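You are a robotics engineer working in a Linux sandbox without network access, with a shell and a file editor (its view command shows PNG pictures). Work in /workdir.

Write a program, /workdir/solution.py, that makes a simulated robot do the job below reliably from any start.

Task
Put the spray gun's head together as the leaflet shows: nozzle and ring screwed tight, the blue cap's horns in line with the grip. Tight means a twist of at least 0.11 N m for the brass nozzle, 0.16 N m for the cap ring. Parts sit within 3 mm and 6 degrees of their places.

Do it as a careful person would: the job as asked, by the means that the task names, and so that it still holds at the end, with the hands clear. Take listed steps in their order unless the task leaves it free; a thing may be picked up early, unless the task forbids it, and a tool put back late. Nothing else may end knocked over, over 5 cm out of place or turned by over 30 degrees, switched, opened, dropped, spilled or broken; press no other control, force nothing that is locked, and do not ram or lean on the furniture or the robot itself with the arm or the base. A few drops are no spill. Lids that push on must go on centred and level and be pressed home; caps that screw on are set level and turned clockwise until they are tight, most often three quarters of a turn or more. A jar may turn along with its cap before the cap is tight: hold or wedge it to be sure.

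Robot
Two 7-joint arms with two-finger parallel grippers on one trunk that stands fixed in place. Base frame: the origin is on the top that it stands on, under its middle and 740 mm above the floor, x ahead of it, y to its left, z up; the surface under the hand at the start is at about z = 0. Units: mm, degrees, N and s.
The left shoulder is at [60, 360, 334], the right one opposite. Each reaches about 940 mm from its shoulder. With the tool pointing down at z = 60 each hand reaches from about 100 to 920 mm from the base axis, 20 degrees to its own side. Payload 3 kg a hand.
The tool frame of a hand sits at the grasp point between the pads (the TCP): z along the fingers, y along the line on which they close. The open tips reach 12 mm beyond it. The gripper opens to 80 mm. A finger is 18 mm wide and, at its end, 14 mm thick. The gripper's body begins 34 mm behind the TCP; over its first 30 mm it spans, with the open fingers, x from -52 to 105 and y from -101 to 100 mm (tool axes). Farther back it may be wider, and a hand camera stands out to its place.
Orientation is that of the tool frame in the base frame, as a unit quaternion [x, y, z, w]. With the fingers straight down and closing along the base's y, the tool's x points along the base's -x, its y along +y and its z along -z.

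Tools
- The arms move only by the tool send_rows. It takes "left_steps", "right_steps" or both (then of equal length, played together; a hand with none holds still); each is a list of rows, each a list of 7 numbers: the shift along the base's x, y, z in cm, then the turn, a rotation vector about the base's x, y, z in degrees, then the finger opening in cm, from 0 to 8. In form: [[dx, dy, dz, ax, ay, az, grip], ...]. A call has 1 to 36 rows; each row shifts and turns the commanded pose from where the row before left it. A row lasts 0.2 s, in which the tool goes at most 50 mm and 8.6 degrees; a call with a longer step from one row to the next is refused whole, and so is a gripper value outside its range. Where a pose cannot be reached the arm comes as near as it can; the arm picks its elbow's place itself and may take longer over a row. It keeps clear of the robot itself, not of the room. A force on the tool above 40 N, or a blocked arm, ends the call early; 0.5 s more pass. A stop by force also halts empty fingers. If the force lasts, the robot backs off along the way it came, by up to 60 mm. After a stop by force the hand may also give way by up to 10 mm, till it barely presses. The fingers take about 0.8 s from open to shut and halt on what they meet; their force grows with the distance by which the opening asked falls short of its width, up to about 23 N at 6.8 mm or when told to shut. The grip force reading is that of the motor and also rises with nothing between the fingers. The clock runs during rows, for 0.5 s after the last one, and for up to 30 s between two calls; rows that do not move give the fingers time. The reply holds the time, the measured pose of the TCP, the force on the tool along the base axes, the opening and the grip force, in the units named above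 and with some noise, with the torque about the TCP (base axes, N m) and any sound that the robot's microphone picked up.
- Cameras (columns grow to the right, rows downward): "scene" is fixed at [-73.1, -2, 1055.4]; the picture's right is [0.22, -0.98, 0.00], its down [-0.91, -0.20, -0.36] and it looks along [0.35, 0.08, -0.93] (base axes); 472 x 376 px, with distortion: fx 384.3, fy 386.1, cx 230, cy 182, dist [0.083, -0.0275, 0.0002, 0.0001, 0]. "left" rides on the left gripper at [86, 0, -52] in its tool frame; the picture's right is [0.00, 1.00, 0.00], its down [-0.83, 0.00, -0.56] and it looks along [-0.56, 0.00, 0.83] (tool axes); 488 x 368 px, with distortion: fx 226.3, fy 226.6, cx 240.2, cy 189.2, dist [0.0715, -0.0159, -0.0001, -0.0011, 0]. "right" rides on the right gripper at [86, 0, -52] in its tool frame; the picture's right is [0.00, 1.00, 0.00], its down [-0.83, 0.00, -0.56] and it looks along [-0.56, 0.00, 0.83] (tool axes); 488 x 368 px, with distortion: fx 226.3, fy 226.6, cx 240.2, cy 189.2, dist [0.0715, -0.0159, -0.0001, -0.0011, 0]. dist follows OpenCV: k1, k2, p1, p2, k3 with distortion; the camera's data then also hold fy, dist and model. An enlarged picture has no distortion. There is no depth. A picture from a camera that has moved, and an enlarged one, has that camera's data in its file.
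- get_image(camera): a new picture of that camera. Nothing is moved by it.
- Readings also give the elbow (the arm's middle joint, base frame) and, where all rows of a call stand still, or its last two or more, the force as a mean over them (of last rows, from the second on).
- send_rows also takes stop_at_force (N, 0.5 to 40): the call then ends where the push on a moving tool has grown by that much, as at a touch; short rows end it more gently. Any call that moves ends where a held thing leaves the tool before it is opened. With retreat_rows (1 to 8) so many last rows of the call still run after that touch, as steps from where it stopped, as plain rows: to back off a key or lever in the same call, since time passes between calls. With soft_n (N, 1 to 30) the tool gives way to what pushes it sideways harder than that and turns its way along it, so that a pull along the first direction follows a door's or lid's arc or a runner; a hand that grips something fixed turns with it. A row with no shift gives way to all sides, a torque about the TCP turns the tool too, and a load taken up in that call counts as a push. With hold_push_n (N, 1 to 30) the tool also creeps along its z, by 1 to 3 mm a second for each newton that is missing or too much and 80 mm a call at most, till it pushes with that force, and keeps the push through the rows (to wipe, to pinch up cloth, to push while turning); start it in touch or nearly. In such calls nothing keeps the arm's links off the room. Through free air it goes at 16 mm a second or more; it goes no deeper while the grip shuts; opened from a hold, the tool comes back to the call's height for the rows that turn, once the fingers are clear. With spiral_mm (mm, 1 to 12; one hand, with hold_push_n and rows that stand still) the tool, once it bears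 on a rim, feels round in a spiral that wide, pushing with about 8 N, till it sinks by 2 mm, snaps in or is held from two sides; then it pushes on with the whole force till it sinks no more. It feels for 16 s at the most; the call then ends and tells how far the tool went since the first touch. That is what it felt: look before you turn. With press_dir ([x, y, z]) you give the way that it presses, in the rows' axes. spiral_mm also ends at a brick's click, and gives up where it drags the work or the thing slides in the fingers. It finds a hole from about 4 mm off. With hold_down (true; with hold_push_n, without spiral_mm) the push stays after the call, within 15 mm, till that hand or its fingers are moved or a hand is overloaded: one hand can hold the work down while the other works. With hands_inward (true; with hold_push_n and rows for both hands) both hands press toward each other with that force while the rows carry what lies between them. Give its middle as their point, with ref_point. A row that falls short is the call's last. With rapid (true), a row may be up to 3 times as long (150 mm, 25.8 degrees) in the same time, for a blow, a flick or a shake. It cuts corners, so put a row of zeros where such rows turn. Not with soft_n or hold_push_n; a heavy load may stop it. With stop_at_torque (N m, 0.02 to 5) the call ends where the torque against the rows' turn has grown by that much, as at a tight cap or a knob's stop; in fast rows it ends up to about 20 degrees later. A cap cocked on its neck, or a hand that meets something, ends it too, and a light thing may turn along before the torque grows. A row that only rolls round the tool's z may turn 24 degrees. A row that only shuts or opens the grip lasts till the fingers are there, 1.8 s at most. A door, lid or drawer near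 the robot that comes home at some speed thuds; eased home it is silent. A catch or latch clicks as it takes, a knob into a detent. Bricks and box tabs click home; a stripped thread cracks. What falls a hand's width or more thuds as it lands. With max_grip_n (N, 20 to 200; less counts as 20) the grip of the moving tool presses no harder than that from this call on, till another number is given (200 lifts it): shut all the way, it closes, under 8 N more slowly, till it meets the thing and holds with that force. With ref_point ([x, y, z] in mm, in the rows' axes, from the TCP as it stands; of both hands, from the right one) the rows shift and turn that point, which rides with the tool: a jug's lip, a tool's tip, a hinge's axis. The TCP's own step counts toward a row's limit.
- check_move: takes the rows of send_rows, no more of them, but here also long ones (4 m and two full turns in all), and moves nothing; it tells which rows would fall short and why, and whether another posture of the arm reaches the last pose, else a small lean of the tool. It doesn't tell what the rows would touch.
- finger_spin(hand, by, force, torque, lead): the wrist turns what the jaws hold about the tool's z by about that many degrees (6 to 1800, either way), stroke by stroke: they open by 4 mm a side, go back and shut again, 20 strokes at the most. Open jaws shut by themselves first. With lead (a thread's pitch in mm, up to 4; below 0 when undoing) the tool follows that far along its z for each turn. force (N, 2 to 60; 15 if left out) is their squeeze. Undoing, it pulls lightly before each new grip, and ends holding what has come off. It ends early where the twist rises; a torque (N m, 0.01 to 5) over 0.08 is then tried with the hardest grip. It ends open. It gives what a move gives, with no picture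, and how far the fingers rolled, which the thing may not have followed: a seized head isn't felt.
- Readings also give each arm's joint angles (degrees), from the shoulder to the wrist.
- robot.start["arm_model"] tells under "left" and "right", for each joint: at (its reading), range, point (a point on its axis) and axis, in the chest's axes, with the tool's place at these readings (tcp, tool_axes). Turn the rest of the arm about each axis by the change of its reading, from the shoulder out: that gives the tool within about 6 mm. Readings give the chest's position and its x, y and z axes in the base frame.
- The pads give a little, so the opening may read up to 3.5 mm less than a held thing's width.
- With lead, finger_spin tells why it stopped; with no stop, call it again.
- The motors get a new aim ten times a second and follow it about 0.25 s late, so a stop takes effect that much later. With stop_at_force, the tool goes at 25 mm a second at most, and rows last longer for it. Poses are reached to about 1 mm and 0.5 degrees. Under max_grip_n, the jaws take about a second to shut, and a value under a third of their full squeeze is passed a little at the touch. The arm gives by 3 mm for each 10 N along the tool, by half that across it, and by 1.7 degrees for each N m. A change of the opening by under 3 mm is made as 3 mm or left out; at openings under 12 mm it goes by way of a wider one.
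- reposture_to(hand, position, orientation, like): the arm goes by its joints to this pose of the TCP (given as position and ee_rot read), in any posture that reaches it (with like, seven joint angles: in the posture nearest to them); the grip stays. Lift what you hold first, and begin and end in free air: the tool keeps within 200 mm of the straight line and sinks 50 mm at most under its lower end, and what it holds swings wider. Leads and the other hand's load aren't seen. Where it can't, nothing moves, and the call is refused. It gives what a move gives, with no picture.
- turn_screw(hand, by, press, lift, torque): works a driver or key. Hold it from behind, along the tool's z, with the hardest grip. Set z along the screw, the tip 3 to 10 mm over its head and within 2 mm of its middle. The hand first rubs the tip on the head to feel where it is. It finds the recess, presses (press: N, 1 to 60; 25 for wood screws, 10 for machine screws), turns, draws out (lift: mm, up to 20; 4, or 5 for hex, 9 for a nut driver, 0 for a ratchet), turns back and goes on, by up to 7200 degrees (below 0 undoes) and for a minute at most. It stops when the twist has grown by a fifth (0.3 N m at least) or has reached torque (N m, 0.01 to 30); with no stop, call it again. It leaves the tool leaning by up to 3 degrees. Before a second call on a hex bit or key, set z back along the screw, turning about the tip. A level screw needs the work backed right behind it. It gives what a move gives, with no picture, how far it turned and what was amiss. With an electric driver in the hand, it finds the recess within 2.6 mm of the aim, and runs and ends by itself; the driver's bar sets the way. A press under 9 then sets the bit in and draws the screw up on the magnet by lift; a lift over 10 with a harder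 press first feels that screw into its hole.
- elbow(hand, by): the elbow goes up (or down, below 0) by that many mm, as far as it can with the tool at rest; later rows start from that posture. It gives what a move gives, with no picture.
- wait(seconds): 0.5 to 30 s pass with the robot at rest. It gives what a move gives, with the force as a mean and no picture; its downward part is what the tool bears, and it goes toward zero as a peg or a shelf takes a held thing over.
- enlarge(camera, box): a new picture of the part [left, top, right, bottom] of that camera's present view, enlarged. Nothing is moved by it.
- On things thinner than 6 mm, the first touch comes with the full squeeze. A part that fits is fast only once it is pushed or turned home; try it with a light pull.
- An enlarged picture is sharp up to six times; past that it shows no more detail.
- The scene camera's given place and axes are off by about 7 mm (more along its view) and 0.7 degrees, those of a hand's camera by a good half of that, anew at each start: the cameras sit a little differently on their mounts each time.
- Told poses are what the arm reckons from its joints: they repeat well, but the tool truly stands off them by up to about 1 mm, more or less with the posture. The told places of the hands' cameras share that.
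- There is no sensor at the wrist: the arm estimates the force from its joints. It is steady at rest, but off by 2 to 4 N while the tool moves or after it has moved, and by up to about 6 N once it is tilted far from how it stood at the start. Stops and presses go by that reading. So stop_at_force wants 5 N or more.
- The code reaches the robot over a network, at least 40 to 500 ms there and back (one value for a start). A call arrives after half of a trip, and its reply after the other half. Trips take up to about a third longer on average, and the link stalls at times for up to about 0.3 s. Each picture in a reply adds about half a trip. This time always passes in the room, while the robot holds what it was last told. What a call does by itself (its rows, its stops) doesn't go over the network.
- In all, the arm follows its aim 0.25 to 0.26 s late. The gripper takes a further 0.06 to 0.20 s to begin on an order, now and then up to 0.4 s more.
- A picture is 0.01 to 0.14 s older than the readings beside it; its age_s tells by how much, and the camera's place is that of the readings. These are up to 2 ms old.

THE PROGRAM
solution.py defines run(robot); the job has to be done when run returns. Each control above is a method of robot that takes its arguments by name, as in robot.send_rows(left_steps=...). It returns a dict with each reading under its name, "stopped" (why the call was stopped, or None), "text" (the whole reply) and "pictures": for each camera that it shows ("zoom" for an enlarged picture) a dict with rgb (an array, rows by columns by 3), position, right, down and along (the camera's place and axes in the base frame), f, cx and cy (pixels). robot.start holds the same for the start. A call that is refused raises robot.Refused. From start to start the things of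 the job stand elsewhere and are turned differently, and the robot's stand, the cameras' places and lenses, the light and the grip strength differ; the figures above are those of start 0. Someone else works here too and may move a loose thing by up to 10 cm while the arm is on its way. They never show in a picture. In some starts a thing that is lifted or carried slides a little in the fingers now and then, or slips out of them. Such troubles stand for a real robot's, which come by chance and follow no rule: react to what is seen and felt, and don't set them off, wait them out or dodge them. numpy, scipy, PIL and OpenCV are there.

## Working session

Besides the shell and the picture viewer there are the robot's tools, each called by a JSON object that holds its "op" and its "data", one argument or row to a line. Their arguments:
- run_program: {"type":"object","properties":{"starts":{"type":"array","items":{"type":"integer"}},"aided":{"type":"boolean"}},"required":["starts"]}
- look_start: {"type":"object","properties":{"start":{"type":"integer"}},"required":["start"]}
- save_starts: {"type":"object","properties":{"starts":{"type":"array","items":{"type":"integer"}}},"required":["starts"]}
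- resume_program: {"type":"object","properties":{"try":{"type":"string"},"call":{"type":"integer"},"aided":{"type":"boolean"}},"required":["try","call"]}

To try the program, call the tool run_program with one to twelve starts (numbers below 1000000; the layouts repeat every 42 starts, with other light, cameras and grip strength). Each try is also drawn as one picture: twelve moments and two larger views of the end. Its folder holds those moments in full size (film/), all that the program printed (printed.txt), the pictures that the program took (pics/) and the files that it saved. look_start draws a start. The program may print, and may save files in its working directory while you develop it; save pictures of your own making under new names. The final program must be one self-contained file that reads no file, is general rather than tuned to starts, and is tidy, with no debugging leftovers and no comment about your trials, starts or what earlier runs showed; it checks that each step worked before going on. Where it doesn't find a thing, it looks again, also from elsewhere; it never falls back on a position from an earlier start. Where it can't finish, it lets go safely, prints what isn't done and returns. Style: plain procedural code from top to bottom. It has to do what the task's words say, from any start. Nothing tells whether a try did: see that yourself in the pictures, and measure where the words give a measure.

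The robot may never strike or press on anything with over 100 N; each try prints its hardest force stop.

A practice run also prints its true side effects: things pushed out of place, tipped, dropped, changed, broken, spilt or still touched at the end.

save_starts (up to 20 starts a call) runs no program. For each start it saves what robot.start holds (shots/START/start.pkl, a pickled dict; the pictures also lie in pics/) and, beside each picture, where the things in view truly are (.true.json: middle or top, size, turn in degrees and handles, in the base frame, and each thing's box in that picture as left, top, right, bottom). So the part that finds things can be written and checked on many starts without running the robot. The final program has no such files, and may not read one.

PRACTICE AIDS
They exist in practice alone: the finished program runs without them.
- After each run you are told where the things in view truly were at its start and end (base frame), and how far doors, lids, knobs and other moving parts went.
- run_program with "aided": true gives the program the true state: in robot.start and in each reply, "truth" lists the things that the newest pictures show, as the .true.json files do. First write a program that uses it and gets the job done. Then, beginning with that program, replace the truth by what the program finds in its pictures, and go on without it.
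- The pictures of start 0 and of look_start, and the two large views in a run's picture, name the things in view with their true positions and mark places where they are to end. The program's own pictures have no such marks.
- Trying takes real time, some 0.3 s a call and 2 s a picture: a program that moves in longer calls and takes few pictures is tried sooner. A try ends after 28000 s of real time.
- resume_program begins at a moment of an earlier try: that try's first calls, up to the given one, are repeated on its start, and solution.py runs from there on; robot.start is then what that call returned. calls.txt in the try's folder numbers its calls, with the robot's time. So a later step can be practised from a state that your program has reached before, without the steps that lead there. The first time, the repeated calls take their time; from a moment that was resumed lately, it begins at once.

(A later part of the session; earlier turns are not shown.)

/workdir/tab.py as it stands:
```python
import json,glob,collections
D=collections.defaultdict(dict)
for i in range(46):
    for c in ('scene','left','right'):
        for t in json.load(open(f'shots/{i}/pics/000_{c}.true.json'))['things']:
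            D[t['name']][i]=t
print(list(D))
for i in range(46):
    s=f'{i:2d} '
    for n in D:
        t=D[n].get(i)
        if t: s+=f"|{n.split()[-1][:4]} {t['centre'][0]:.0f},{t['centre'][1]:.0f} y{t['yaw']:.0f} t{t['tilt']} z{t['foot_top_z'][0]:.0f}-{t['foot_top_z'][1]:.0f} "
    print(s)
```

```bash
cd /workdir && cat src/c_fit.py; cat devhead.py e0.py ed.py lib.py t9.py sm.py; cat t8.py | head -30
```

```text
# ---------------------------------------------------------------- shapes and their edges in a picture

def make_shape(outline, rims, blocks=(), lines=(), round_=True):
    """A turned body with the closed outline [(radius, z), ...], plus convex blocks.

    rims are the corners of the outline that show as circles, lines further straight edges.
    """
    outline = np.array(outline, float)
    height, radius = outline[:, 1].max(), outline[:, 0].max()
    bottom = outline[:, 1].min()
    solid = np.zeros((int((height - bottom) * 10) + 21, int(radius * 10) + 21), np.uint8)
    both = np.vstack([outline, outline[::-1] * [-1, 1]]) if outline[0, 0] == 0 else outline
    cv2.fillPoly(solid, [np.int32(np.round((both - [0, bottom]) * 10 + [0, 10]))], 1)
    lines, planes, hull = list(lines), [], []
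    for corners in blocks:
        planes.append(ConvexHull(corners).equations)
        hull += list(corners)
        for k in range(4):
            lines += [(corners[k], corners[k + 4]), (corners[k + 4], corners[(k + 1) % 4 + 4])]
    around = np.radians(np.arange(0, 360, 15))
    hull = np.array(hull + [(r * np.cos(a), r * np.sin(a), z)
                            for r, z in outline[ConvexHull(np.vstack([outline, outline * [-1, 1]])).vertices % len(outline)]
                            for a in around])
    return SimpleNamespace(outline=outline, rims=outline[list(rims)], solid=cv2.erode(solid, np.ones((5, 5), np.uint8)),
                           bottom=bottom, planes=planes, lines=np.array(lines, float).reshape(-1, 2, 3),
                           hull=np.unique(hull.round(2), axis=0), radius=radius, height=hull[:, 2].max(), round=round_)


def wire_shape(lines):
    """A shape that is only some straight edges."""
    return make_shape([(0, 0), (0.1, 0), (0, 0.1)], (), lines=lines, round_=False)


def top_rim(low, high):
    """The four upper edges of a box."""
    corners = [(x, y, high[2]) for x, y in (low[:2], (low[0], high[1]), high[:2], (high[0], low[1]))]
    return wire_shape(list(zip(corners, corners[1:] + corners[:1])))


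def horn(side):
    return np.array([(x, side * y, z) for z, inner, outer in ((24.0, 6.0, 12.0), (35.8, 9.4, 11.8))
                     for x, y in ((-3.5, inner), (3.5, inner), (3.5, outer), (-3.5, outer))])


SHAPES = {
    "seal": make_shape([(6.2, 0.3), (7, 0), (8.9, 0), (9.25, 0.35), (9.25, 8.6), (8.85, 9), (6.95, 9), (6.2, 8.3)],
                       (0, 3, 4, 5, 6, 7)),
    "nozzle": make_shape([(0, 16), (6.1, 10), (6.1, 0), (9.6, 0), (9.6, 10.5), (8.9, 11), (2.1, 21.7), (1.7, 24), (0, 24)],
                         (2, 3, 4, 7)),
    "baffle": make_shape([(10.25, 0), (16.45, 0), (16.45, 8.3), (15.8, 9), (10.9, 9), (10.25, 8.1)], (0, 1, 2, 4, 5)),
    "cap": make_shape([(3.9, 22), (10.5, 19), (10.5, 0), (16.45, 0), (16.45, 3), (13.45, 3), (13.45, 22.3), (12, 24), (3.9, 24)],
                      (2, 3, 4, 5, 7, 8), (horn(1), horn(-1)), round_=False),
    "ring": make_shape([(14, 18), (18.3, 18), (18.3, 0), (22.2, 0), (22.2, 19), (21, 21), (14.8, 21), (14, 20.2)],
                       (2, 3, 4, 5, 7)),
    "head": make_shape([(0, -40), (18.95, -40), (18.95, -16), (18.95, -14), (18, -13), (18, -1), (17, 0), (6, 0), (6, 15),
                        (4.6, 16), (1.2, 16), (1.2, 22.5), (0.5, 27), (0, 27)], (2, 6, 9)),
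    "board": top_rim(-BOARD_SIZE / 2, BOARD_SIZE / 2),
}


# Edges of an open finger's pad that the hand's own camera sees; y counts from the pad's face.
PAD_EDGES = np.array([[(8.75, 9.4, -4.1), (8.75, 9.4, 7.3)], [(-6.2, 8, -5.5), (7.2, 8, -5.5)],
                      [(-8.75, 1, -5.1), (-8.75, 7, -5.1)], [(8.25, 2, 10.4), (8.25, 7.5, 10.4)],
                      [(-8.75, 0, -4.4), (-8.75, 0, -0.1)]])
# Boxes that cover a finger: half its width, from and to which y beyond the pad's face, from and to which z.
FINGER_BOXES = ((9.5, -0.3, 15, -6.2, 11.6), (12, 7, 30, -40, -5))


def inside(shape, points):
    rows = np.clip((points[..., 2] - shape.bottom) * 10 + 10.5, 0, shape.solid.shape[0] - 1).astype(int)
    columns = np.minimum(np.hypot(points[..., 0], points[..., 1]) * 10 + 0.5, shape.solid.shape[1] - 1).astype(int)
    within = shape.solid[rows, columns] > 0
    for planes in shape.planes:
        within |= (points @ planes[:, :3].T + planes[:, 3]).max(-1) < -0.2
    return within


def hidden(shape, points, eye):
    """Which points the shape hides from the eye; all in the shape's frame."""
    reach = np.r_[0.6:6:0.6, 6:50:1.5]
    return inside(shape, points[:, None] + unit(eye - points)[:, None] * reach[:, None]).any(1)


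def shape_edges(shape, eye, spacing):
    """Points on the edges that the eye sees, with the edges' directions; in the shape's frame."""
    points, tangents, lines = [], [], list(shape.lines)
    for radius, z in shape.rims:
        a = np.linspace(0, 2 * np.pi, max(int(2 * np.pi * radius / spacing), 6), endpoint=False)
        points.append(np.c_[radius * np.cos(a), radius * np.sin(a), np.full_like(a, z)])
        tangents.append(np.c_[-np.sin(a), np.cos(a), 0 * a])
    distance, bearing = max(np.hypot(eye[0], eye[1]), 1e-6), np.arctan2(eye[1], eye[0])
    for (r0, z0), (r1, z1) in zip(shape.outline, shape.outline[1:]):
        if z1 - z0 > 1.5:
            grazing = (r0 + (r1 - r0) / (z1 - z0) * (eye[2] - z0)) / distance
            for a in bearing + np.arccos(grazing) * np.array([1, -1]) if abs(grazing) < 1 else ():
                lines.append([(r * np.cos(a), r * np.sin(a), z) for r, z in ((r0, z0), (r1, z1))])
    for a, b in np.array(lines).reshape(-1, 2, 3):
        count = int(np.linalg.norm(b - a) / spacing) + 1
        points.append(a + np.outer((np.arange(count) + 0.5) / count, b - a))
        tangents.append(np.tile(unit(b - a), (count, 1)))
    points, tangents = np.vstack(points), np.vstack(tangents)
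    seen = ~hidden(shape, points, eye)
    return points[seen], tangents[seen]


def behind_box(points, eye, low, high):
    """Which points a box hides from the eye."""
    way = eye - points
    way = np.where(np.abs(way) < 1e-6, 1e-6, way)
    a, b = (np.minimum(low, high) - points) / way, (np.maximum(low, high) - points) / way
    enter, leave = np.minimum(a, b).max(-1), np.maximum(a, b).min(-1)
    return (enter < leave) & (leave > 0) & (enter < 1)


def behind_fingers(view, points):
    if view.tool is None:
        return np.zeros(points.shape[:-1], bool)
    points, eye, half = local(points, view.tool), local(view.pose[0], view.tool), view.width / 2
    return np.any([behind_box(points, eye, (-x, side * (half + inner), near), (x, side * (half + outer), far))
                   for side in (1, -1) for x, inner, outer, near, far in FINGER_BOXES], 0)


def make_view(picture, pose, tool=None, width=80.0):
    """A picture without distortion, taken from the given camera pose."""
    rgb, focal = np.asarray(picture["rgb"]), float(picture["f"])
    lens = np.array([[focal, 0, picture["cx"]], [0, picture.get("fy", focal), picture["cy"]], [0, 0, 1]], float)
    if "dist" in picture:
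        plain = lens.copy()
        plain[1, 1] = focal
        rgb = cv2.undistort(rgb, lens, np.array(picture["dist"], float), None, plain)
    return SimpleNamespace(rgb=rgb, focal=focal, centre=lens[:2, 2], pose=pose, tool=tool, width=width, slopes=None,
                           blurred={}, size=np.array(rgb.shape[1::-1]))


def project(view, points, pose=None):
    seen = local(np.asarray(points, float), pose or view.pose)
    return view.centre + view.focal * seen[..., :2] / np.maximum(seen[..., 2:], 1.0)


def rays(view, pixels):
    flat = (np.asarray(pixels, float) - view.centre) / view.focal
    return np.concatenate([flat, np.ones(flat.shape[:-1] + (1,))], -1) @ view.pose[1].T


def on_level(view, pixels, height):
    way = rays(view, pixels)
    return view.pose[0] + way * (height - view.pose[0][2]) / np.minimum(way[..., 2:], -1e-3)


def in_picture(view, pixels, border=3):
    return np.all((pixels >= border) & (pixels < view.size - border), -1)


def sample(image, pixels):
    count = pixels[..., 0].size
    flat = np.resize(pixels.astype(np.float32), (count // 1024 + 1, 1024, 2))
    values = cv2.remap(image, flat, None, cv2.INTER_LINEAR, borderMode=cv2.BORDER_REPLICATE)
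    return values.reshape((-1,) + image.shape[2:])[:count].reshape(pixels.shape[:-1] + image.shape[2:])


def slopes(view):
    """Per pixel: the colour gradient's products xx, xy and yy, in units of a faint edge."""
    if view.slopes is None:
        smooth = cv2.GaussianBlur(np.sqrt(view.rgb.astype(np.float32) + 4), (0, 0), 1.1)
        dx, dy = cv2.Sobel(smooth, -1, 1, 0) / 8, cv2.Sobel(smooth, -1, 0, 1) / 8
        products = np.dstack([(dx * dx).sum(2), (dx * dy).sum(2), (dy * dy).sum(2)])
        view.slopes = products / max(12 * np.median(products[..., 0] + products[..., 2]), 0.005)
    return view.slopes


def across(products, normals):
    """Edge strength across the normals less that along them, and the whole strength."""
    xx, xy, yy = np.moveaxis(products, -1, 0)
    nx, ny = np.moveaxis(normals, -1, 0)
    return (xx - yy) * (nx * nx - ny * ny) + 4 * xy * nx * ny, xx + yy


def visible_edges(view, shape, pose, spacing, covers=()):
    """Edge points (in the shape's frame) that show in the view, their pixels and normals there."""
    points, tangents = shape_edges(shape, local(view.pose[0], pose), spacing)
    world = pose[0] + points @ pose[1].T
    pixels = project(view, world)
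    along = unit(project(view, world + 0.05 * tangents @ pose[1].T) - pixels)
    keep = in_picture(view, pixels) & ~behind_fingers(view, world)
    for cover, cover_pose in covers:
        keep &= ~hidden(cover, local(world, cover_pose), local(view.pose[0], cover_pose))
    return points[keep], pixels[keep], along[keep, ::-1] * [1, -1]


def edge_scores(view, pixels, normals, blur):
    """How well each stack of pixels lies on edges across the normals, give or take blur pixels."""
    blur = max(round(blur), 1)
    if blur not in view.blurred:
        products = slopes(view)
        strength = products[..., :1] + products[..., 2:]
        view.blurred[blur] = cv2.GaussianBlur(products / (strength + 3), (0, 0), blur) * (1 + blur / 2)
    strength = across(sample(view.blurred[blur], pixels), normals)[0]
    return (np.clip(strength, -0.2, 1) * in_picture(view, pixels)).mean(-1)


def grid(*axes):
    return np.stack(np.meshgrid(*axes, indexing="ij"), -1).reshape(-1, len(axes))


def span(reach, step):
    return np.linspace(-reach, reach, 2 * int(np.ceil(reach / step)) + 1)


def shift_scores(view, shape, pose, shifts, blur, count=90, covers=()):
    """How well the shape's edges show under each shift of the pose, give or take blur mm."""
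    points, _, normals = visible_edges(view, shape, pose, blur, covers)
    if len(points) < 10:
        return np.zeros(len(shifts))
    some = np.linspace(0, len(points) - 1, min(count, len(points))).astype(int)
    pixels = project(view, pose[0] + points[some] @ pose[1].T + shifts[:, None])
    return edge_scores(view, pixels, normals[some], blur * view.focal / np.linalg.norm(pose[0] - view.pose[0]))


def best_shift(view, shape, pose, shifts, blur, count=90, covers=()):
    """The pose under that shift with which the shape's edges show best, and its score."""
    scores = shift_scores(view, shape, pose, shifts, blur, count, covers)
    return shifted(pose, shifts[scores.argmax()]), scores.max()


def match_edges(view, pixels, normals, reach):
    """For each model pixel, how far along its normal the best edge lies, and how good that is."""
    steps = np.arange(-np.ceil(reach) - 1, np.ceil(reach) + 1.1, 0.5)
    strength, whole = across(sample(slopes(view), pixels[:, None] + normals[:, None] * steps[:, None]), normals[:, None])
    quality = np.maximum(strength, 0) ** 2 / (whole + 1e-6) / (whole + 1)
    peak = np.zeros_like(quality, bool)
    peak[:, 1:-1] = (strength[:, 1:-1] >= strength[:, :-2]) & (strength[:, 1:-1] > strength[:, 2:])
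    merit = peak * quality * np.maximum(strength, 0) ** 0.15 * np.exp(-0.5 * (steps / (0.7 * reach)) ** 2)
    rows, best = np.arange(len(pixels)), np.clip(merit.argmax(1), 1, len(steps) - 2)
    before, at, after = (strength[rows, best + k] for k in (-1, 0, 1))
    offset = steps[best] + 0.25 * np.clip((after - before) / np.maximum(2 * at - before - after, 1e-6), -1, 1)
    return offset, quality[rows, best] * peak[rows, best]


def fit_edges(staging, spread, reaches=(3.0, 2.0, 1.2, 0.8, 0.5, 0.4), covers=(), spacing=0.8):
    """Adjust some numbers till the shapes' edges lie on those of the pictures.

    staging(numbers) lists (view, camera pose, shape, pose); the numbers start at zero and are
    trusted to about spread. Returns them and, per entry, the share of edges that was found.
    """
    spread = np.asarray(spread, float)
    numbers = np.zeros(len(spread))
    for reach in reaches:
        matches, shares = [], []
        for view, camera, shape, pose in staging(numbers):
            slopes(view)
            view = SimpleNamespace(**{**vars(view), "pose": camera})
            points, pixels, normals = visible_edges(view, shape, pose, spacing, covers)
            if len(points) < 10:
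                return numbers, np.zeros(1)
            scale = view.focal / np.linalg.norm(pose[0] - camera[0])
            offset, quality = match_edges(view, pixels, normals, max(reach * scale, 2.0))
            matches.append((points, pixels + normals * offset[:, None], normals, quality, max(0.4 * reach * scale, 0.7)))
            shares.append(np.mean(quality * (np.abs(offset) < max(0.4 * scale, 1.3))))

        def misses(values):
            return np.concatenate([np.sum((project(view, pose[0] + m[0] @ pose[1].T, camera) - m[1]) * m[2], 1) / m[4]
                                   for (view, camera, _, pose), m in zip(staging(values), matches)])

        miss = misses(numbers)
        jacobian = np.stack([(misses(numbers + 0.01 * e) - miss) / 0.01 for e in np.eye(len(numbers))], 1)
        quality, step = np.concatenate([m[3] for m in matches]), np.zeros(len(numbers))
        for _ in range(6):
            weighted = jacobian.T * quality / (1 + (miss + jacobian @ step) ** 2) / 4
            step = -np.linalg.solve(weighted @ jacobian + np.diag(spread ** -2), weighted @ miss + numbers / spread ** 2)
        numbers = numbers + step
    return numbers, np.array(shares)


def nudged(pose, numbers, pivot=0.0):
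    """The pose shifted by numbers[:3] and turned by numbers[3:] about its own axes, at a height on its z."""
    rotation = pose[1] @ turn(numbers[3:6])
    return pose[0] + numbers[:3] + pivot * (pose[1][:, 2] - rotation[:, 2]), rotation


def fit_pose(views, shape, pose, shift=(10, 10, 10), tilt=15.0, covers=(), **options):
    """Refine a pose from the edges in the views; returns it and the share of edges found."""
    def staging(numbers):
        return [(view, view.pose, shape, nudged(pose, numbers, shape.height / 2)) for view in views]

    numbers, shares = fit_edges(staging, [*shift, tilt, tilt, 0.01 if shape.round else 20], covers=covers, **options)
    return nudged(pose, numbers, shape.height / 2), shares.mean()


import pickle as _pk, time as _tm, traceback as _tb
np.set_printoptions(suppress=True,linewidth=220,precision=1)
class Spy:
    """logs calls and pictures"""
    def __init__(s,robot,verbose=True):
        s._r=robot; s.h="right"; s.start=robot.start; s.Refused=robot.Refused; s.log=[]; s.n=0; s.last=robot.start; s.tag=''; s.verbose=verbose; s.w=None; s.t0=_tm.time(); s.truth=None; s.snaps={}
    def __getattr__(s,name):
        f=getattr(s._r,name)
        def call(**kw):
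            try: r=f(**kw)
            except s.Refused as e:
                print(f'  [{s.n}] REFUSED',name,str(e)[:300]); raise
            s.n+=1
            if r.get('truth'): s.truth={t['name']:t for t in r['truth']}
            if r.get('pictures'):
                for c,p in r['pictures'].items():
                    w=s.w
                    s.log.append(dict(n=s.n,tag=s.tag,camera=kw.get('camera'),pic=p,state={k:v for k,v in s.last.items() if k not in('pictures','text','truth')},truth=r.get('truth'),
                        mount=w and dict(w.mount),told_mount=w and dict(w.told_mount),gun=w and w.gun,board=w and w.board,leaflet=w and w.leaflet,parts=w and dict(w.parts),seated=w and dict(w.seated),held=w and dict(w.held),stack=w and (w.stack_top,w.stack_radius),by=_tb.extract_stack()[-4].name))
            elif 't' in r:
                s.last=r
                h=kw.get('hand') or ('left' if 'left_steps' in kw else 'right' if 'right_steps' in kw else getattr(s,'h','right')); s.h=h
                ex=[l for l in r['text'].split('\n') if not l.startswith(('t:','left_','right_','chest','left joints','right joints','head pan'))]
                if s.verbose or ex or r['stopped']:
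                    o={k:v for k,v in kw.items() if k not in('left_steps','right_steps','hand','position','orientation','like')}
                    dq=f" dq{np.abs(np.array(r[h+'_joint angles'])-kw['like']).max():.0f}" if 'like' in kw else ''
                    print(f"  [{s.n}] {r['t']} {name[:6]} {h[0]} {o or ''} p{r[h+'_position']} F{r[h+'_contact_force']} T{r[h+'_wrist_torque']} w{r[h+'_width']}/{r[h+'_finger_force']} q{np.round(r[h+'_joint angles']).astype(int).tolist()}{dq}",r['stopped'] or '',ex or '')
            return r
        return call
    def snap(s,w):
        d={k:v for k,v in vars(w).items() if k not in('robot','reading','lens')}; d['reading']={k:v for k,v in w.reading.items() if k not in('pictures','truth','arm_model')}
        d['lens']={c:{**{k:v for k,v in p.items() if k!='rgb'},'size':p['rgb'].shape} for c,p in w.lens.items()}
        s.snaps[s.n]=_pk.dumps(d); print('SNAP',s.n,s.last['t'])
    def restore(s,blob,n):
        import base64,zlib
        w=SimpleNamespace(robot=s,**_pk.loads(zlib.decompress(base64.b64decode(blob)))); s.w=w; s.n=n
        for p in w.lens.values(): p['rgb']=np.zeros(p['size'],np.uint8)
        act(w,'wait',seconds=.5)
        return w
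    def save(s):
        _pk.dump(dict(start=s.start,log=s.log,snaps=s.snaps),open('log.pkl','wb')); print('calls',s.n,'pics',len(s.log),'real',round(_tm.time()-s.t0),'cpu',round(_tm.process_time()))
    def tr(s,*names):
        for n,t in (s.truth or {}).items():
            if any(k in n for k in names): print('     TRUTH',n,t['centre'],'yaw',t['yaw'],'tilt',t['tilt'],t['foot_top_z'])
def run(robot):
    import sys
    spy=Spy(robot,True); out=sys.stdout
    if not VERBOSE: sys.stdout=open('dbg.txt','w',buffering=1)
    try: job(spy)
    except Exception:
        _tb.print_exc(file=sys.stdout); print(_tb.format_exc().split('\n')[-2][:200],file=out)
    finally: spy.save(); sys.stdout=out

def sub(f,a,b,cnt=1):
    f='/workdir/src/'+f; s=open(f).read(); assert a in s,(f,a); open(f,'w').write(s.replace(a,b,cnt))
def redef(f,name,new):
    """replace a top-level def"""
    import re
    f='/workdir/src/'+f; s=open(f).read(); a=s.index('def '+name+'(')
    m=re.search(r'\n\n\n(?=\S)',s[a:]); b=a+m.start() if m else len(s.rstrip('\n'))
    open(f,'w').write(s[:a]+new.strip('\n')+s[b:])
import pickle,time,glob,os
for f in sorted(glob.glob('/workdir/src/[a-y]_*.py')): exec(compile(open(f).read(),f,'exec'))
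np.set_printoptions(suppress=True,linewidth=200,precision=2)
from dv import sheet
def told_pose(pic): return np.array(pic['position'],float),Rotation.from_matrix(np.array([pic['right'],pic['down'],pic['along']]).T).as_matrix()
def draw(view,items,s=1,camera=None):
    im=cv2.resize(view.rgb,None,fx=s,fy=s,interpolation=cv2.INTER_CUBIC)
    v=SimpleNamespace(**{**vars(view),'pose':camera or view.pose})
    for shape,pose in items:
        _,px,n=visible_edges(v,shape,pose,0.8)
        for p in (px+.5)*s-.5: cv2.circle(im,tuple(np.int32(p*16)),int(14),(0,255,0),-1,cv2.LINE_AA,4)
    return im
def loadlog(run):
    d=pickle.load(open(sorted(glob.glob(f'/workdir/runs/{run}*'),key=len)[0]+'/log.pkl','rb')); return d['start'],d['log']
def logview(l,mount=None):
    told=told_pose(l['pic']); h=l['camera']
    if h not in HANDS or l['told_mount'] is None: return make_view(l['pic'],told)
    tool=compose(told,inverse(l['told_mount'][h]))
    return make_view(l['pic'],compose(tool,mount or l['mount'][h]),tool,l['state'][h+'_width'])
def resid(items,reach=0.7):
    """per rim: LSQ (dr,dz); per wall: dr"""
    rows={}
    for view,cam,shape,pose in items:
        slopes(view); v=SimpleNamespace(**{**vars(view),'pose':cam})
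        P,px,n=visible_edges(v,shape,pose,0.5); sc=v.focal/np.linalg.norm(pose[0]-cam[0])
        off,q=match_edges(v,px,n,reach*sc)
        r=np.hypot(P[:,0],P[:,1]); er=P*[1,1,0]/r[:,None]
        J=lambda d:np.sum((project(v,pose[0]+(P+0.01*d)@pose[1].T)-px)*n,1)/0.01
        Jr,Jz=J(er),J(EZ)
        for i in range(len(P)):
            k=[j for j,(a,b) in enumerate(shape.rims) if abs(a-r[i])<1e-3 and abs(b-P[i,2])<1e-3]
            if k: key=('rim',*shape.rims[k[0]].round(2).tolist())
            else:
                key=('other',)
                for (r0,z0),(r1,z1) in zip(shape.outline,shape.outline[1:]):
                    if z0<P[i,2]<z1 and abs(r0+(r1-r0)*(P[i,2]-z0)/(z1-z0)-r[i])<1e-2: key=('wall',float(r0),float(z0),float(z1),'lo' if P[i,2]<(z0+z1)/2 else 'hi')
            rows.setdefault(key,[]).append((Jr[i]/sc,Jz[i]/sc,off[i]/sc,q[i]))
    for k,a in sorted(rows.items(),key=str):
        a=np.array(a); A=a[:,:2]*([1,1] if k[0]=='rim' else [1,0]); wq=a[:,3].copy()
        for _ in range(8):
            x=np.linalg.solve((A.T*wq)@A+0.3*np.eye(2),(A.T*wq)@a[:,2]); wq=a[:,3]/(1+((a[:,2]-A@x)/.12)**2)
        print('  ',k,'dr,dz',x,'n',len(a),'q %.2f'%a[:,3].mean(),'inl %.2f'%wq.mean())
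def loadw(run,n):
    d=pickle.load(open(sorted(glob.glob(f'/workdir/runs/{run}*'),key=len)[0]+'/log.pkl','rb'))
    w=SimpleNamespace(robot=None,**pickle.loads(d['snaps'][n]))
    for p in w.lens.values(): p['rgb']=np.zeros(p['size'],np.uint8)
    if not hasattr(w,'reading'): w.reading=[l for l in d['log'] if l['n']<=n][-1]['state']
    return w
from t8 import *
def state(run,name,k=-1):
    d=pickle.load(open(f'runs/{run}/log.pkl','rb'))
    w=loadw(run,sorted(d['snaps'])[k]); w.failures=[]
    for a in w.arms.values(): a.blocked=[]
    w.parts=next(l['parts'] for l in d['log'] if l['parts'] and len(l['parts'])>=4 and name in l['parts'])
    return w
if __name__=='__main__':
  for run,name in (('028_start21','seal'),('028_start18','nozzle'),('028_start18','cap'),('028_start24','nozzle'),('028_start41','nozzle'),('028_start7','cap'),('028_start19','ring')):
    w=state(run,name); t=time.time()
    opts=plan_pick(w,name,w.parts[name]); print('==',run,name,len(opts),'%.1fs'%(time.time()-t),w.fitters)
    for o in opts[:4]: print('  ',o.hand,o.grip.family.__name__,'%.1f %.1f'%(o.cost,o.grip.cost),'z',o.pose[1][:,2],'y',o.pose[1][:,1],'w%.1f'%o.grip.width,o.joints.round(),'axis in tool',o.pose[1].T@w.parts[name][1][:,2])
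import sys,glob,re
for d in sorted(glob.glob(f'/workdir/runs/{sys.argv[1]}_*'),key=lambda s:int(s.split('start')[-1])):
    try: L=open(d+'/dbg.txt').read().split('\n')
    except FileNotFoundError: L=open(d+'/printed.txt').read().split('\n')
    out=[];n=''
    for l in L:
        m=re.match(r'\s+\[(\d+)\]',l)
        if m: n=m.group(1)
        if l.startswith('GRIP'): p=l.split(); out.append(p[1][:3]+p[2][0].upper()+('' if p[3]=='True' else '*'))
        elif 'Beginning' in l or l.startswith('Stopping'): out.append(f'<{n} '+l.replace('. Beginning again.','')+'>')
        elif l.startswith('   refused'): out.append(f'({n} '+re.sub(r'\s+',' ',l.strip()).replace('.','')+')')
        elif l.startswith('NO ROUTE'): out.append(f'({n} NOROUTE)')
        elif l.startswith('HORN'): out.append('h%.1f'%float(l.split()[1]))
        elif 'leant' in l or 'blocked' in l or 'passed its limit' in l: out.append(f'!!{n}')
        elif m and re.search(r'sound|heard|thud|crack|click|slid|left the',l): out.append(f'[{n} '+l[l.index(' q[')+30:][:110]+']')
        elif 'finger ' in l and 'rolled' in l: out.append('s'+re.search(r"rolled: ([-\d]+)",l).group(1)+('t' if 'twist at' in l else ''))
        elif 'spiral' in l: out.append('@')
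        elif l.startswith('The head is'): out.append('OK')
        elif 'Error' in l: out.append(l)
    print(d.split('_start')[-1]+':',' '.join(out))
from lib import *
import lib,sys
def firstsnap(run,n):
    d=pickle.load(open(f'/workdir/runs/{run}/log.pkl','rb')); k=max(k for k in d['snaps'] if k<=n); return loadw(run,k)
if __name__=='__main__':
  for run,n,name in (('028_start18',49,'nozzle'),('028_start24',65,'nozzle'),('028_start41',57,'nozzle'),('028_start21',10,'seal')):
    w=firstsnap(run,n-1)
    if name not in w.parts: w=firstsnap(run,n-25)
    pose=w.parts[name]; print('==',run,middle_of(name,pose),'axis',pose[1][:,2],'rel gun',local(middle_of(name,pose),w.gun),'beside',beside_board(w,middle_of(name,pose)).round(1))
    for seating in (True,False):
        st=[]
        for tool,origins,rotation,costs,width in grip_families(name,pose,seating):
            positions=pose[0]-origins@tool.T; widths=(width-1,width+8)
            gap=tip_gap(w,positions,tool,widths); cost=np.where(gap>1,costs,np.inf); k=cost.argmin()
            if not np.isfinite(cost[k]): st.append((99,gap.max(),0,0,0,0,0,0,0,width)); continue
            way = positions[k] + np.array([0 * EZ, -tool[:, 2] * STAND_OFF / 2, -tool[:, 2] * STAND_OFF, EZ * 25, EZ * STAND_OFF]); R=np.tile(tool,(5,1,1))
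            body=place_balls(HAND_BALLS,way,R); f=place_balls(np.vstack([finger_balls(x) for x in widths]),way,R)
            st.append((cost[k],gap[k],ground_gap(w,body).min()-4,gun_gap(w,body).min()-6,room_gap(w,body).min()-6,parts_gap(w,body,name).min()-3,gun_gap(w,f).min()-3,room_gap(w,f).min()-4,parts_gap(w,f,name).min()-2,width))
        st=np.array(st); ok=st[st[:,0]<99] if len(st) else st
        print(seating,len(st),len(ok),'maxgap',st[:,1].max() if len(st) else None,'grips',len(find_grips(w,name,pose,seating)))
        if len(ok): print(ok[np.argsort(-ok[:,2:9].min(1))][:3].round(1))
```

```bash
cd /workdir && cat t11.py; echo ------; cat t12.py; python3 tab.py | head -60
```

```text
from t9 import *
w=state('028_start21','seal'); name='seal'; pose=w.parts[name]
for fam in (turning_grips,carrying_grips):
    g=find_grips(w,name,pose,fam); print(fam.__name__,len(g))
    Z=np.array([x.pose[1][:,2] for x in g]); print(Z.min(0),Z.max(0))
    for h in HANDS:
        j,o,c=postures(w,h,[x.pose for x in g])
        if len(j):
            room,own=own_slack(w,h,j); P=np.array([partner_slack(w,h,j,r) for r in REST_POSTURES]); ps=P.max(0); k=np.argsort(-np.minimum(np.minimum(room,own),ps))[:6]
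            print(h,len(j))
            for i in k: print('   room %.0f own %.0f'%(room[i],own[i]),P[:,i].round(),'c %.1f'%c[i],'gc %.1f'%g[o[i]].cost,g[o[i]].pose[1][:,2],g[o[i]].pose[1][:,1],j[i].round())
------
from t9 import *
for run,name,n in (('029_start4','ring',227),('029_start41','ring',187)):
    w=firstsnap(run,n); pose=w.parts.get(name) 
    if not pose: w=firstsnap(run,n-3); pose=w.parts[name]
    print('==',run,middle_of(name,pose),'axis',pose[1][:,2],'rel gun',local(middle_of(name,pose),w.gun),'leaf',local(middle_of(name,pose),w.leaflet),w.stack_top,w.fitters)
    for fam in (seating_grips,turning_grips,carrying_grips):
        st=[]
        for tool,origins,costs,width in fam(name,pose):
            positions=pose[0]-origins@tool.T; widths=(width-1,width+8)
            gap=tip_gap(w,positions,tool,widths); cost=np.where(gap>1,costs,np.inf); k=cost.argmin()
            if not np.isfinite(cost[k]): continue
            way = positions[k] + np.array([0 * EZ, -tool[:, 2] * STAND_OFF / 2, -tool[:, 2] * STAND_OFF, EZ * 25, EZ * STAND_OFF]); R=np.tile(tool,(5,1,1))
            body=place_balls(HAND_BALLS,way,R); f=place_balls(np.vstack([finger_balls(x) for x in widths]),way,R)
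            st.append((cost[k],gap[k],ground_gap(w,body).min()-4,gun_gap(w,body).min()-6,room_gap(w,body).min()-6,parts_gap(w,body,name).min()-3,gun_gap(w,f).min()-3,room_gap(w,f).min()-4,parts_gap(w,f,name).min()-2,width,*tool[:,2]*100,*tool[:,1]*100))
        ok=np.array(st); g=find_grips(w,name,pose,fam)
        print(fam.__name__,len(ok),'grips',len(g))
        if len(ok): print(ok[np.argsort(-ok[:,2:9].min(1))][:3].round(1))
        for h in HANDS if g else ():
            j,o,c=postures(w,h,[x.pose for x in g])
            if len(j):
                room,own=own_slack(w,h,j); P=np.array([partner_slack(w,h,j,r) for r in REST_POSTURES]); ps=P.max(0); k=np.argsort(-np.minimum(np.minimum(room,own),ps))[:3]
                for i in k: print('  ',h,'room %.0f own %.0f'%(room[i],own[i]),P[:,i].round(),'c %.1f'%c[i],'gc %.1f'%g[o[i]].cost,g[o[i]].pose[1][:,2],g[o[i]].pose[1][:,1],j[i].round())
['nozzle seal', 'air baffle', 'air cap', 'brass nozzle', 'cap ring', 'spray gun leaflet', 'spray gun', 'spray gun work board']
 0 |seal 126,202 y111 t0 z0-9 |baff 347,354 y-132 t0 z9-18 |cap 349,-98 y-94 t0 z9-45 |nozz 257,-148 y-125 t90 z9-28 |ring 121,-20 y41 t0 z0-21 |leaf 537,7 y-94 t0 z0-265 
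 1 |seal 162,167 y-140 t0 z0-9 |baff 227,272 y-13 t0 z9-18 |cap 360,-210 y84 t0 z9-45 |nozz 204,-85 y95 t85 z0-21 |ring 394,-293 y-145 t17 z-3-35 |leaf 588,-115 y-91 t0 z0-265 |gun 310,13 y-90 t0 z9-176 
 2 |baff 276,334 y-31 t32 z-3-28 |cap 150,-254 y-1 t0 z0-36 |nozz 316,-118 y134 t90 z9-28 |ring 348,-259 y174 t0 z0-21 |leaf 537,93 y-93 t0 z0-265 
 3 |baff 340,246 y-116 t0 z9-18 |cap 152,-29 y26 t23 z-2-48 |nozz 240,-252 y55 t90 z0-19 |ring 292,-244 y93 t15 z0-33 |leaf 529,87 y-87 t0 z0-265 |gun 260,63 y-90 t0 z9-176 |boar 280,50 y-90 t0 z0-9 
 4 |seal 202,281 y-33 t0 z0-9 |baff 212,57 y-158 t35 z-3-28 |cap 306,-129 y154 t0 z9-45 |nozz 187,-138 y-133 t90 z-4-23 |ring 404,43 y152 t0 z9-30 |leaf 569,40 y-93 t0 z0-265 |gun 310,113 y-90 t0 z9-176 
 5 |seal 253,224 y139 t0 z9-18 |baff 371,278 y126 t0 z9-18 |cap 196,25 y30 t0 z0-36 |nozz 413,-215 y-18 t90 z9-28 |ring 225,-171 y-48 t0 z9-30 |leaf 598,20 y-94 t0 z0-265 
 6 |seal 130,151 y45 t0 z9-18 |baff 232,285 y-129 t27 z-3-26 |cap 362,75 y-17 t19 z-1-46 |nozz 321,-102 y-16 t90 z9-28 |ring 209,-188 y121 t0 z9-30 |leaf 502,2 y-89 t0 z0-265 
 7 |seal 252,217 y-79 t0 z9-18 |baff 289,297 y-144 t0 z0-9 |cap 303,-318 y170 t96 z-8-36 |nozz 231,-99 y4 t90 z9-28 |ring 456,76 y37 t17 z-2-36 |leaf 613,-56 y-93 t0 z0-265 |gun 310,13 y-90 t0 z9-176 |boar 330,0 y-90 t0 z0-9 
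 8 |seal 162,140 y-144 t0 z0-9 |baff 427,127 y-72 t0 z9-18 |cap 216,-222 y98 t0 z9-45 |nozz 314,-178 y-45 t90 z9-28 |ring 398,-253 y-43 t0 z9-30 |leaf 567,51 y-88 t0 z0-265 
 9 |seal 235,168 y-86 t0 z9-18 |baff 420,254 y-97 t0 z9-18 |cap 316,-308 y-142 t0 z0-36 |nozz 268,-224 y14 t90 z9-28 |ring 404,-90 y-151 t0 z9-30 |leaf 576,-69 y-92 t0 z0-265 |gun 310,13 y-90 t0 z9-176 
10 |seal 155,150 y9 t0 z0-9 |baff 420,25 y-42 t0 z9-18 |cap 196,-56 y-37 t17 z-2-46 |nozz 309,-186 y-77 t90 z9-28 |ring 303,-259 y99 t0 z9-30 |leaf 604,-65 y-90 t0 z0-265 |gun 310,13 y-90 t0 z9-176 |boar 330,0 y-90 t0 z0-9 
11 |seal 177,175 y-100 t0 z9-18 |baff 217,237 y-29 t25 z-2-24 |cap 293,-215 y88 t0 z9-45 |nozz 343,-347 y138 t90 z0-19 |ring 217,-303 y95 t0 z9-30 |leaf 536,3 y-96 t0 z0-265 |gun 260,-37 y-90 t0 z9-176 
12 |baff 382,276 y174 t0 z9-18 |cap 202,67 y86 t24 z0-46 |ring 216,-75 y45 t0 z9-30 |leaf 575,-58 y-88 t0 z0-265 |gun 310,13 y-90 t0 z9-176 |boar 330,0 y-90 t0 z0-9 
13 |seal 253,175 y-4 t0 z9-18 |baff 363,308 y-99 t0 z0-9 |cap 403,-135 y61 t0 z9-45 |nozz 218,-50 y-123 t90 z9-28 |ring 263,-292 y20 t16 z-1-35 |leaf 602,12 y-93 t0 z0-265 
14 |baff 227,151 y-20 t0 z9-18 |cap 230,-256 y73 t0 z9-45 |nozz 358,-311 y135 t90 z9-28 |ring 410,-50 y-121 t0 z9-30 |leaf 573,-110 y-94 t0 z0-265 |gun 310,-87 y-90 t0 z9-176 
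15 |seal 232,176 y-45 t0 z9-18 |baff 223,248 y-150 t0 z9-18 |cap 225,-41 y-77 t0 z9-45 |nozz 330,-207 y136 t90 z9-28 |ring 271,-307 y-1 t0 z0-21 |leaf 588,-35 y-83 t0 z0-265 |gun 310,13 y-90 t0 z9-176 
16 |seal 85,193 y112 t0 z0-9 |baff 375,406 y-29 t0 z0-9 |cap 259,-130 y152 t0 z9-45 |nozz 219,175 y-19 t90 z9-28 |ring 302,-62 y-161 t0 z9-30 |leaf 617,164 y-92 t0 z0-265 |gun 310,113 y-90 t0 z9-176 |boar 330,100 y-90 t0 z0-9 
17 |seal 174,192 y-175 t0 z9-18 |baff 279,216 y-112 t0 z9-18 |cap 330,-165 y-20 t0 z9-45 |nozz 235,-161 y-151 t90 z9-28 |ring 148,-43 y-14 t14 z-1-33 |leaf 532,-53 y-87 t0 z0-265 
18 |seal 219,158 y-177 t0 z9-18 |baff 234,268 y-107 t0 z9-18 |cap 481,123 y77 t96 z-8-36 |nozz 400,101 y166 t90 z9-28 |ring 257,-265 y13 t0 z9-30 |leaf 610,-43 y-87 t0 z0-265 |gun 310,13 y-90 t0 z9-176 |boar 330,0 y-90 t0 z0-9 
19 |seal 139,44 y74 t0 z0-9 |baff 419,3 y94 t0 z9-18 |cap 417,55 y109 t0 z9-45 |nozz 167,31 y-176 t90 z-3-22 |ring 334,-349 y90 t13 z0-31 |leaf 600,-98 y-86 t0 z0-265 
20 |seal 171,152 y144 t0 z0-9 |baff 228,235 y-110 t0 z9-18 |cap 225,-184 y-54 t0 z9-45 |nozz 224,-271 y-160 t90 z9-28 |ring 302,-298 y-157 t14 z-1-33 |leaf 571,50 y-88 t0 z0-265 |gun 310,13 y-90 t0 z9-176 |boar 330,0 y-90 t0 z0-9 
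21 |seal 209,330 y-164 t45 z-1-21 |baff 286,393 y7 t0 z9-18 |cap 196,-100 y-84 t0 z0-36 |nozz 199,-32 y127 t90 z0-19 |ring 379,-15 y-143 t0 z9-30 |leaf 595,161 y-86 t0 z0-265 |gun 310,163 y-90 t0 z9-176 |boar 330,150 y-90 t0 z0-9 
22 |seal 141,135 y-104 t0 z0-9 |baff 448,137 y-87 t34 z0-26 |cap 414,-103 y-110 t0 z9-45 |nozz 212,-51 y-89 t90 z9-28 |ring 403,-242 y77 t0 z9-30 |leaf 604,4 y-83 t0 z0-265 |gun 310,13 y-90 t0 z9-176 
23 |seal 229,202 y-112 t0 z9-18 |baff 254,286 y-66 t25 z-2-24 |cap 397,-310 y-99 t0 z0-36 |nozz 206,57 y19 t90 z0-19 |ring 418,92 y-81 t0 z9-30 |leaf 620,41 y-92 t0 z0-265 
24 |seal 157,-198 y91 t35 z0-18 |baff 221,-64 y-117 t26 z-2-25 |cap 364,-541 y34 t0 z9-45 |nozz 346,-309 y-155 t90 z9-28 |ring 282,-642 y18 t16 z-1-34 |leaf 561,-347 y-89 t0 z0-265 |gun 260,-337 y-90 t0 z9-176 |boar 280,-350 y-90 t0 z0-9 
25 |baff 209,266 y-27 t26 z-2-25 |cap 335,-176 y99 t0 z9-45 |ring 418,-55 y-165 t0 z9-30 |leaf 570,-29 y-89 t0 z0-265 |gun 310,13 y-90 t0 z9-176 |boar 330,0 y-90 t0 z0-9 
26 |seal 226,265 y-84 t0 z9-18 |baff 376,312 y37 t0 z9-18 |cap 371,-80 y-144 t0 z9-45 |nozz 157,-193 y142 t87 z-1-22 |ring 169,-40 y-21 t0 z9-30 |leaf 546,6 y-93 t0 z0-265 |gun 260,63 y-90 t0 z9-176 
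27 |seal 284,287 y-95 t0 z9-18 |baff 418,262 y117 t0 z9-18 |cap 197,118 y104 t17 z-1-45 |nozz 196,187 y-44 t90 z0-19 |ring 283,-156 y36 t0 z9-30 |leaf 580,51 y-93 t0 z0-265 |gun 310,113 y-90 t0 z9-176 |boar 330,100 y-90 t0 z0-9 
28 |seal 195,143 y-70 t0 z0-9 |baff 351,324 y113 t0 z9-18 |cap 405,135 y33 t0 z9-45 |nozz 203,16 y172 t90 z0-19 |ring 399,-235 y160 t23 z-2-39 |leaf 580,23 y-87 t0 z0-265 |gun 310,63 y-90 t0 z9-176 |boar 330,50 y-90 t0 z0-9 
29 |seal 75,189 y-156 t0 z0-9 |baff 258,231 y0 t0 z9-18 |cap 383,171 y-51 t0 z9-45 |nozz 164,-209 y-113 t90 z9-28 |ring 292,-153 y61 t0 z9-30 |leaf 539,95 y-86 t0 z0-265 |gun 260,63 y-90 t0 z9-176 |boar 280,50 y-90 t0 z0-9 
30 |seal 191,217 y-21 t180 z0-9 |baff 442,241 y-155 t0 z9-18 |cap 262,-237 y-150 t0 z9-45 |nozz 202,-274 y-15 t90 z-4-23 |ring 331,-285 y-167 t22 z-1-38 |leaf 606,-51 y-91 t0 z0-265 |gun 310,13 y-90 t0 z9-176 |boar 330,0 y-90 t0 z0-9 
31 |seal 159,213 y27 t43 z-2-21 |baff 155,77 y-36 t21 z-2-22 |cap 257,-208 y-25 t0 z9-45 |nozz 198,-148 y35 t90 z9-28 |ring 219,-274 y116 t0 z9-30 |leaf 531,-11 y-85 t0 z0-265 |gun 260,13 y-90 t0 z9-176 
32 |baff 209,165 y141 t25 z-3-25 |cap 384,-134 y175 t0 z9-45 |nozz 333,-93 y24 t90 z9-28 |ring 202,14 y-134 t16 z-2-35 |leaf 588,39 y-95 t0 z0-265 
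33 |seal 206,198 y-90 t90 z-4-22 |baff 301,374 y48 t0 z9-18 |cap 255,-53 y97 t0 z9-45 |nozz 233,16 y-115 t90 z9-28 |ring 221,-157 y-128 t0 z9-30 |leaf 607,47 y-87 t0 z0-265 |gun 310,113 y-90 t0 z9-176 
34 |seal 219,201 y129 t0 z9-18 |baff 320,371 y167 t0 z9-18 |cap 327,-66 y-74 t0 z9-45 |nozz 260,-43 y-119 t90 z9-28 |ring 198,-82 y-175 t14 z0-32 |leaf 608,95 y-95 t0 z0-265 |gun 310,113 y-90 t0 z9-176 
35 |seal 136,156 y-4 t0 z0-9 |baff 453,103 y31 t23 z-2-23 |cap 211,-281 y58 t24 z-2-48 |nozz 409,-300 y69 t90 z0-19 |ring 351,-274 y-23 t0 z9-30 |leaf 607,16 y-92 t0 z0-265 |gun 310,13 y-90 t0 z9-176 
36 |seal 223,198 y-132 t0 z9-18 |baff 376,188 y-54 t0 z9-18 |cap 383,-254 y12 t0 z9-45 |nozz 288,-283 y-2 t90 z9-28 |ring 220,-270 y177 t19 z-3-37 |leaf 593,-77 y-88 t0 z0-265 |gun 310,13 y-90 t0 z9-176 |boar 330,0 y-90 t0 z0-9 
37 |seal 121,138 y-75 t0 z0-9 |baff 224,-104 y165 t0 z9-18 |cap 198,19 y118 t18 z-2-46 |nozz 251,-205 y-25 t90 z9-28 |ring 453,30 y81 t19 z-1-36 |leaf 598,-109 y-88 t0 z0-265 |gun 310,-37 y-90 t0 z9-176 
38 |seal 133,157 y-129 t0 z0-9 |baff 253,358 y-3 t0 z0-9 |cap 397,-148 y-77 t0 z9-45 |nozz 230,-49 y45 t90 z9-28 |ring 219,-197 y47 t0 z9-30 |leaf 567,-14 y-89 t0 z0-265 |gun 310,63 y-90 t0 z9-176 |boar 330,50 y-90 t0 z0-9 
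39 |baff 373,36 y-161 t0 z9-18 |cap 225,-254 y-35 t0 z9-45 |nozz 182,-144 y144 t90 z9-28 |ring 366,-266 y-45 t0 z9-30 |leaf 557,-103 y-94 t0 z0-265 |gun 260,13 y-90 t0 z9-176 
40 |seal 178,204 y-92 t0 z0-9 |baff 410,10 y-136 t0 z9-18 |cap 417,-95 y-38 t0 z9-45 |nozz 198,-72 y124 t90 z0-19 |ring 222,-169 y-3 t0 z9-30 |leaf 592,45 y-82 t0 z0-265 |gun 310,63 y-90 t0 z9-176 
41 |seal 27,161 y-86 t0 z0-9 |baff 305,114 y167 t0 z9-18 |cap 318,-250 y-136 t0 z9-45 |nozz 299,-104 y-165 t90 z9-28 |ring 109,-74 y-65 t21 z-2-38 |leaf 486,-134 y-91 t0 z0-265 |gun 210,13 y-90 t0 z9-176 
42 |seal 126,202 y111 t0 z0-9 |baff 347,354 y-132 t0 z9-18 |cap 349,-98 y-94 t0 z9-45 |nozz 257,-148 y-125 t90 z9-28 |ring 121,-20 y41 t0 z0-21 |leaf 537,7 y-94 t0 z0-265 
43 |seal 162,167 y-140 t0 z0-9 |baff 227,272 y-13 t0 z9-18 |cap 360,-210 y84 t0 z9-45 |nozz 204,-85 y95 t85 z0-21 |ring 394,-292 y-145 t17 z-3-35 |leaf 588,-115 y-91 t0 z0-265 
44 |seal 126,217 y-78 t0 z0-9 |baff 276,334 y-31 t32 z-3-28 |cap 150,-254 y-1 t0 z0-36 |nozz 316,-118 y134 t90 z9-28 |ring 348,-259 y174 t0 z0-21 |leaf 537,93 y-93 t0 z0-265 
45 |seal 153,203 y72 t0 z0-9 |baff 340,246 y-116 t0 z9-18 |cap 152,-29 y26 t23 z-2-48 |nozz 240,-252 y55 t90 z0-19 |ring 292,-244 y93 t15 z0-33 |leaf 529,87 y-87 t0 z0-265 
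```

```bash
cd /workdir && python3 t12.py; ls runs | tail -20; ls runs/029_start4
```

```text
== 029_start4 [403.57  43.93  19.59] axis [0. 0. 1.] rel gun [  94.11  -51.3  -129.4 ] leaf [-68.67  -3.41 -13.  ] 44.8 {'left': np.float64(2.8394430156983717), 'right': np.float64(0.0)}
seating_grips 72 grips 0
[[   3.7    8.7   41.7   -1.2   -0.2   96.    24.7   47.3   97.    44.4   10.1   -2.7  -99.5  -25.9  -96.6    0. ]
 [   3.7    8.7   42.8  -10.1   -1.9   96.    13.9   52.8   97.    44.4   10.5   -0.   -99.5   -0.  -100.     0. ]
 [   0.4    8.6   44.7    3.1  -11.8   96.    32.6   46.6   97.    44.4   -0.    -0.  -100.   -25.9  -96.6    0. ]]
turning_grips 264 grips 0
[[  0.3   2.8  32.4  -4.4   7.7  96.   31.2  43.7  97.   44.4 -43.9  11.8 -89.1  25.9  96.6  -0. ]
 [  0.3   2.8  29.7  -5.7  -3.6  96.   37.9  34.6  97.   44.4 -39.3  22.7 -89.1  50.   86.6  -0. ]
 [  0.1   4.3  36.   -6.    3.3  96.   20.7  45.1  97.   44.4  15.1  -4.  -98.8 -25.9 -96.6   0. ]]
carrying_grips 168 grips 0
[[ 10.1   2.1  32.   -7.4   9.5  96.   29.8  45.   97.   44.4 -42.3  11.3 -89.9  25.9  96.6   0. ]
 [ 10.1   2.1  29.6  -8.1  -2.1  96.   36.6  35.8  97.   44.4 -38.   21.9 -89.9  50.   86.6   0. ]
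 [ 10.    1.9  30.7 -10.    8.2  96.   17.3  42.3  97.   44.4  21.7  -5.8 -97.4 -25.9 -96.6   0. ]]
== 029_start41 [107.73 -72.77  17.51] axis [-0.34  0.01  0.94] rel gun [-102.38  -67.64 -131.21] leaf [-260.52   53.03 -113.09] 44.8 {'left': np.float64(0.728197238637134), 'right': np.float64(0.0)}
seating_grips 72 grips 0
[[  0.4   6.2  33.6  -2.3  -2.5  96.   52.5  17.5  97.   44.4  34.1  -0.9 -94.  -49.3 -85.3 -17. ]
 [  3.7   5.6  32.2   4.6  -3.7  96.   41.8  36.   97.   44.4  27.1   6.7 -96.  -68.3 -68.9 -24.1]
 [  3.7   4.1  28.4  -5.   -5.9  96.   33.7  44.   97.   44.4  29.2   8.3 -95.3 -82.7 -47.8 -29.5]]
turning_grips 248 grips 1
[[  0.3   2.8  36.6   2.9   8.5  96.   51.   27.2  97.   44.4 -12.3   0.3 -99.2   2.6 100.   -0. ]
 [  0.3   4.7  35.6   4.5  -0.1  96.   44.1  35.9  97.   44.4 -10.5  12.  -98.7  26.9  95.9   8.8]
 [  0.2   3.7  44.4  16.4  -0.6  96.   61.9  22.8  97.   44.4   3.4  -0.1 -99.9   2.6 100.   -0. ]]
   left room -5 own 67 [ 63. 117.  57.] c 2.2 gc 1.3 [-0.12  0.   -0.99] [ 0.03  1.   -0.  ] [113.  26. -24. 142.  53.  22.  40.]
   left room -7 own 67 [ 63. 117.  57.] c 4.3 gc 1.3 [-0.12  0.   -0.99] [ 0.03  1.   -0.  ] [ 74.  23.   9. 146.  15.  13.  66.]
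   left room -31 own 67 [ 63. 117.  57.] c 4.6 gc 1.3 [-0.12  0.   -0.99] [ 0.03  1.   -0.  ] [ 54.  25.  24. 146. -14.  13.  88.]
   right room -5 own 67 [171. 196. 181.] c 15.0 gc 1.3 [-0.12  0.   -0.99] [ 0.03  1.   -0.  ] [ 60.  15.  28. 167.  51.  -0.  37.]
   right room -17 own 67 [155. 183. 162.] c 13.0 gc 1.3 [-0.12  0.   -0.99] [ 0.03  1.   -0.  ] [ 73.  15.  17. 164.  65.   3.  27.]
   right room -19 own 67 [145. 177. 151.] c 11.2 gc 1.3 [-0.12  0.   -0.99] [ 0.03  1.   -0.  ] [ 90.  14.   2. 163.  73.   7.  21.]
carrying_grips 160 grips 0
[[  10.3    1.2   40.7   15.6   -0.4   96.    61.    23.1   97.    44.6    0.     0.  -100.     0.   100.     0. ]
 [  13.     1.3   31.    -2.9    7.4   96.    30.7   52.6   97.    44.7   15.9   15.9  -97.4  -68.9  -68.9  -22.5]
 [  14.     1.1   22.1   18.6   -3.5   96.    64.    20.3   97.    47.4    0.    22.5  -97.4    0.    97.4   22.5]]
028_start18
028_start19
028_start2
028_start21
028_start24
028_start33
028_start41
028_start7
029_start10
029_start18
029_start19
029_start21
029_start24
029_start30
029_start31
029_start35
029_start4
029_start41
029_start6
029_start7
calls.txt
dbg.txt
film
film.png
log.pkl
pics
printed.txt
solution.py
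```

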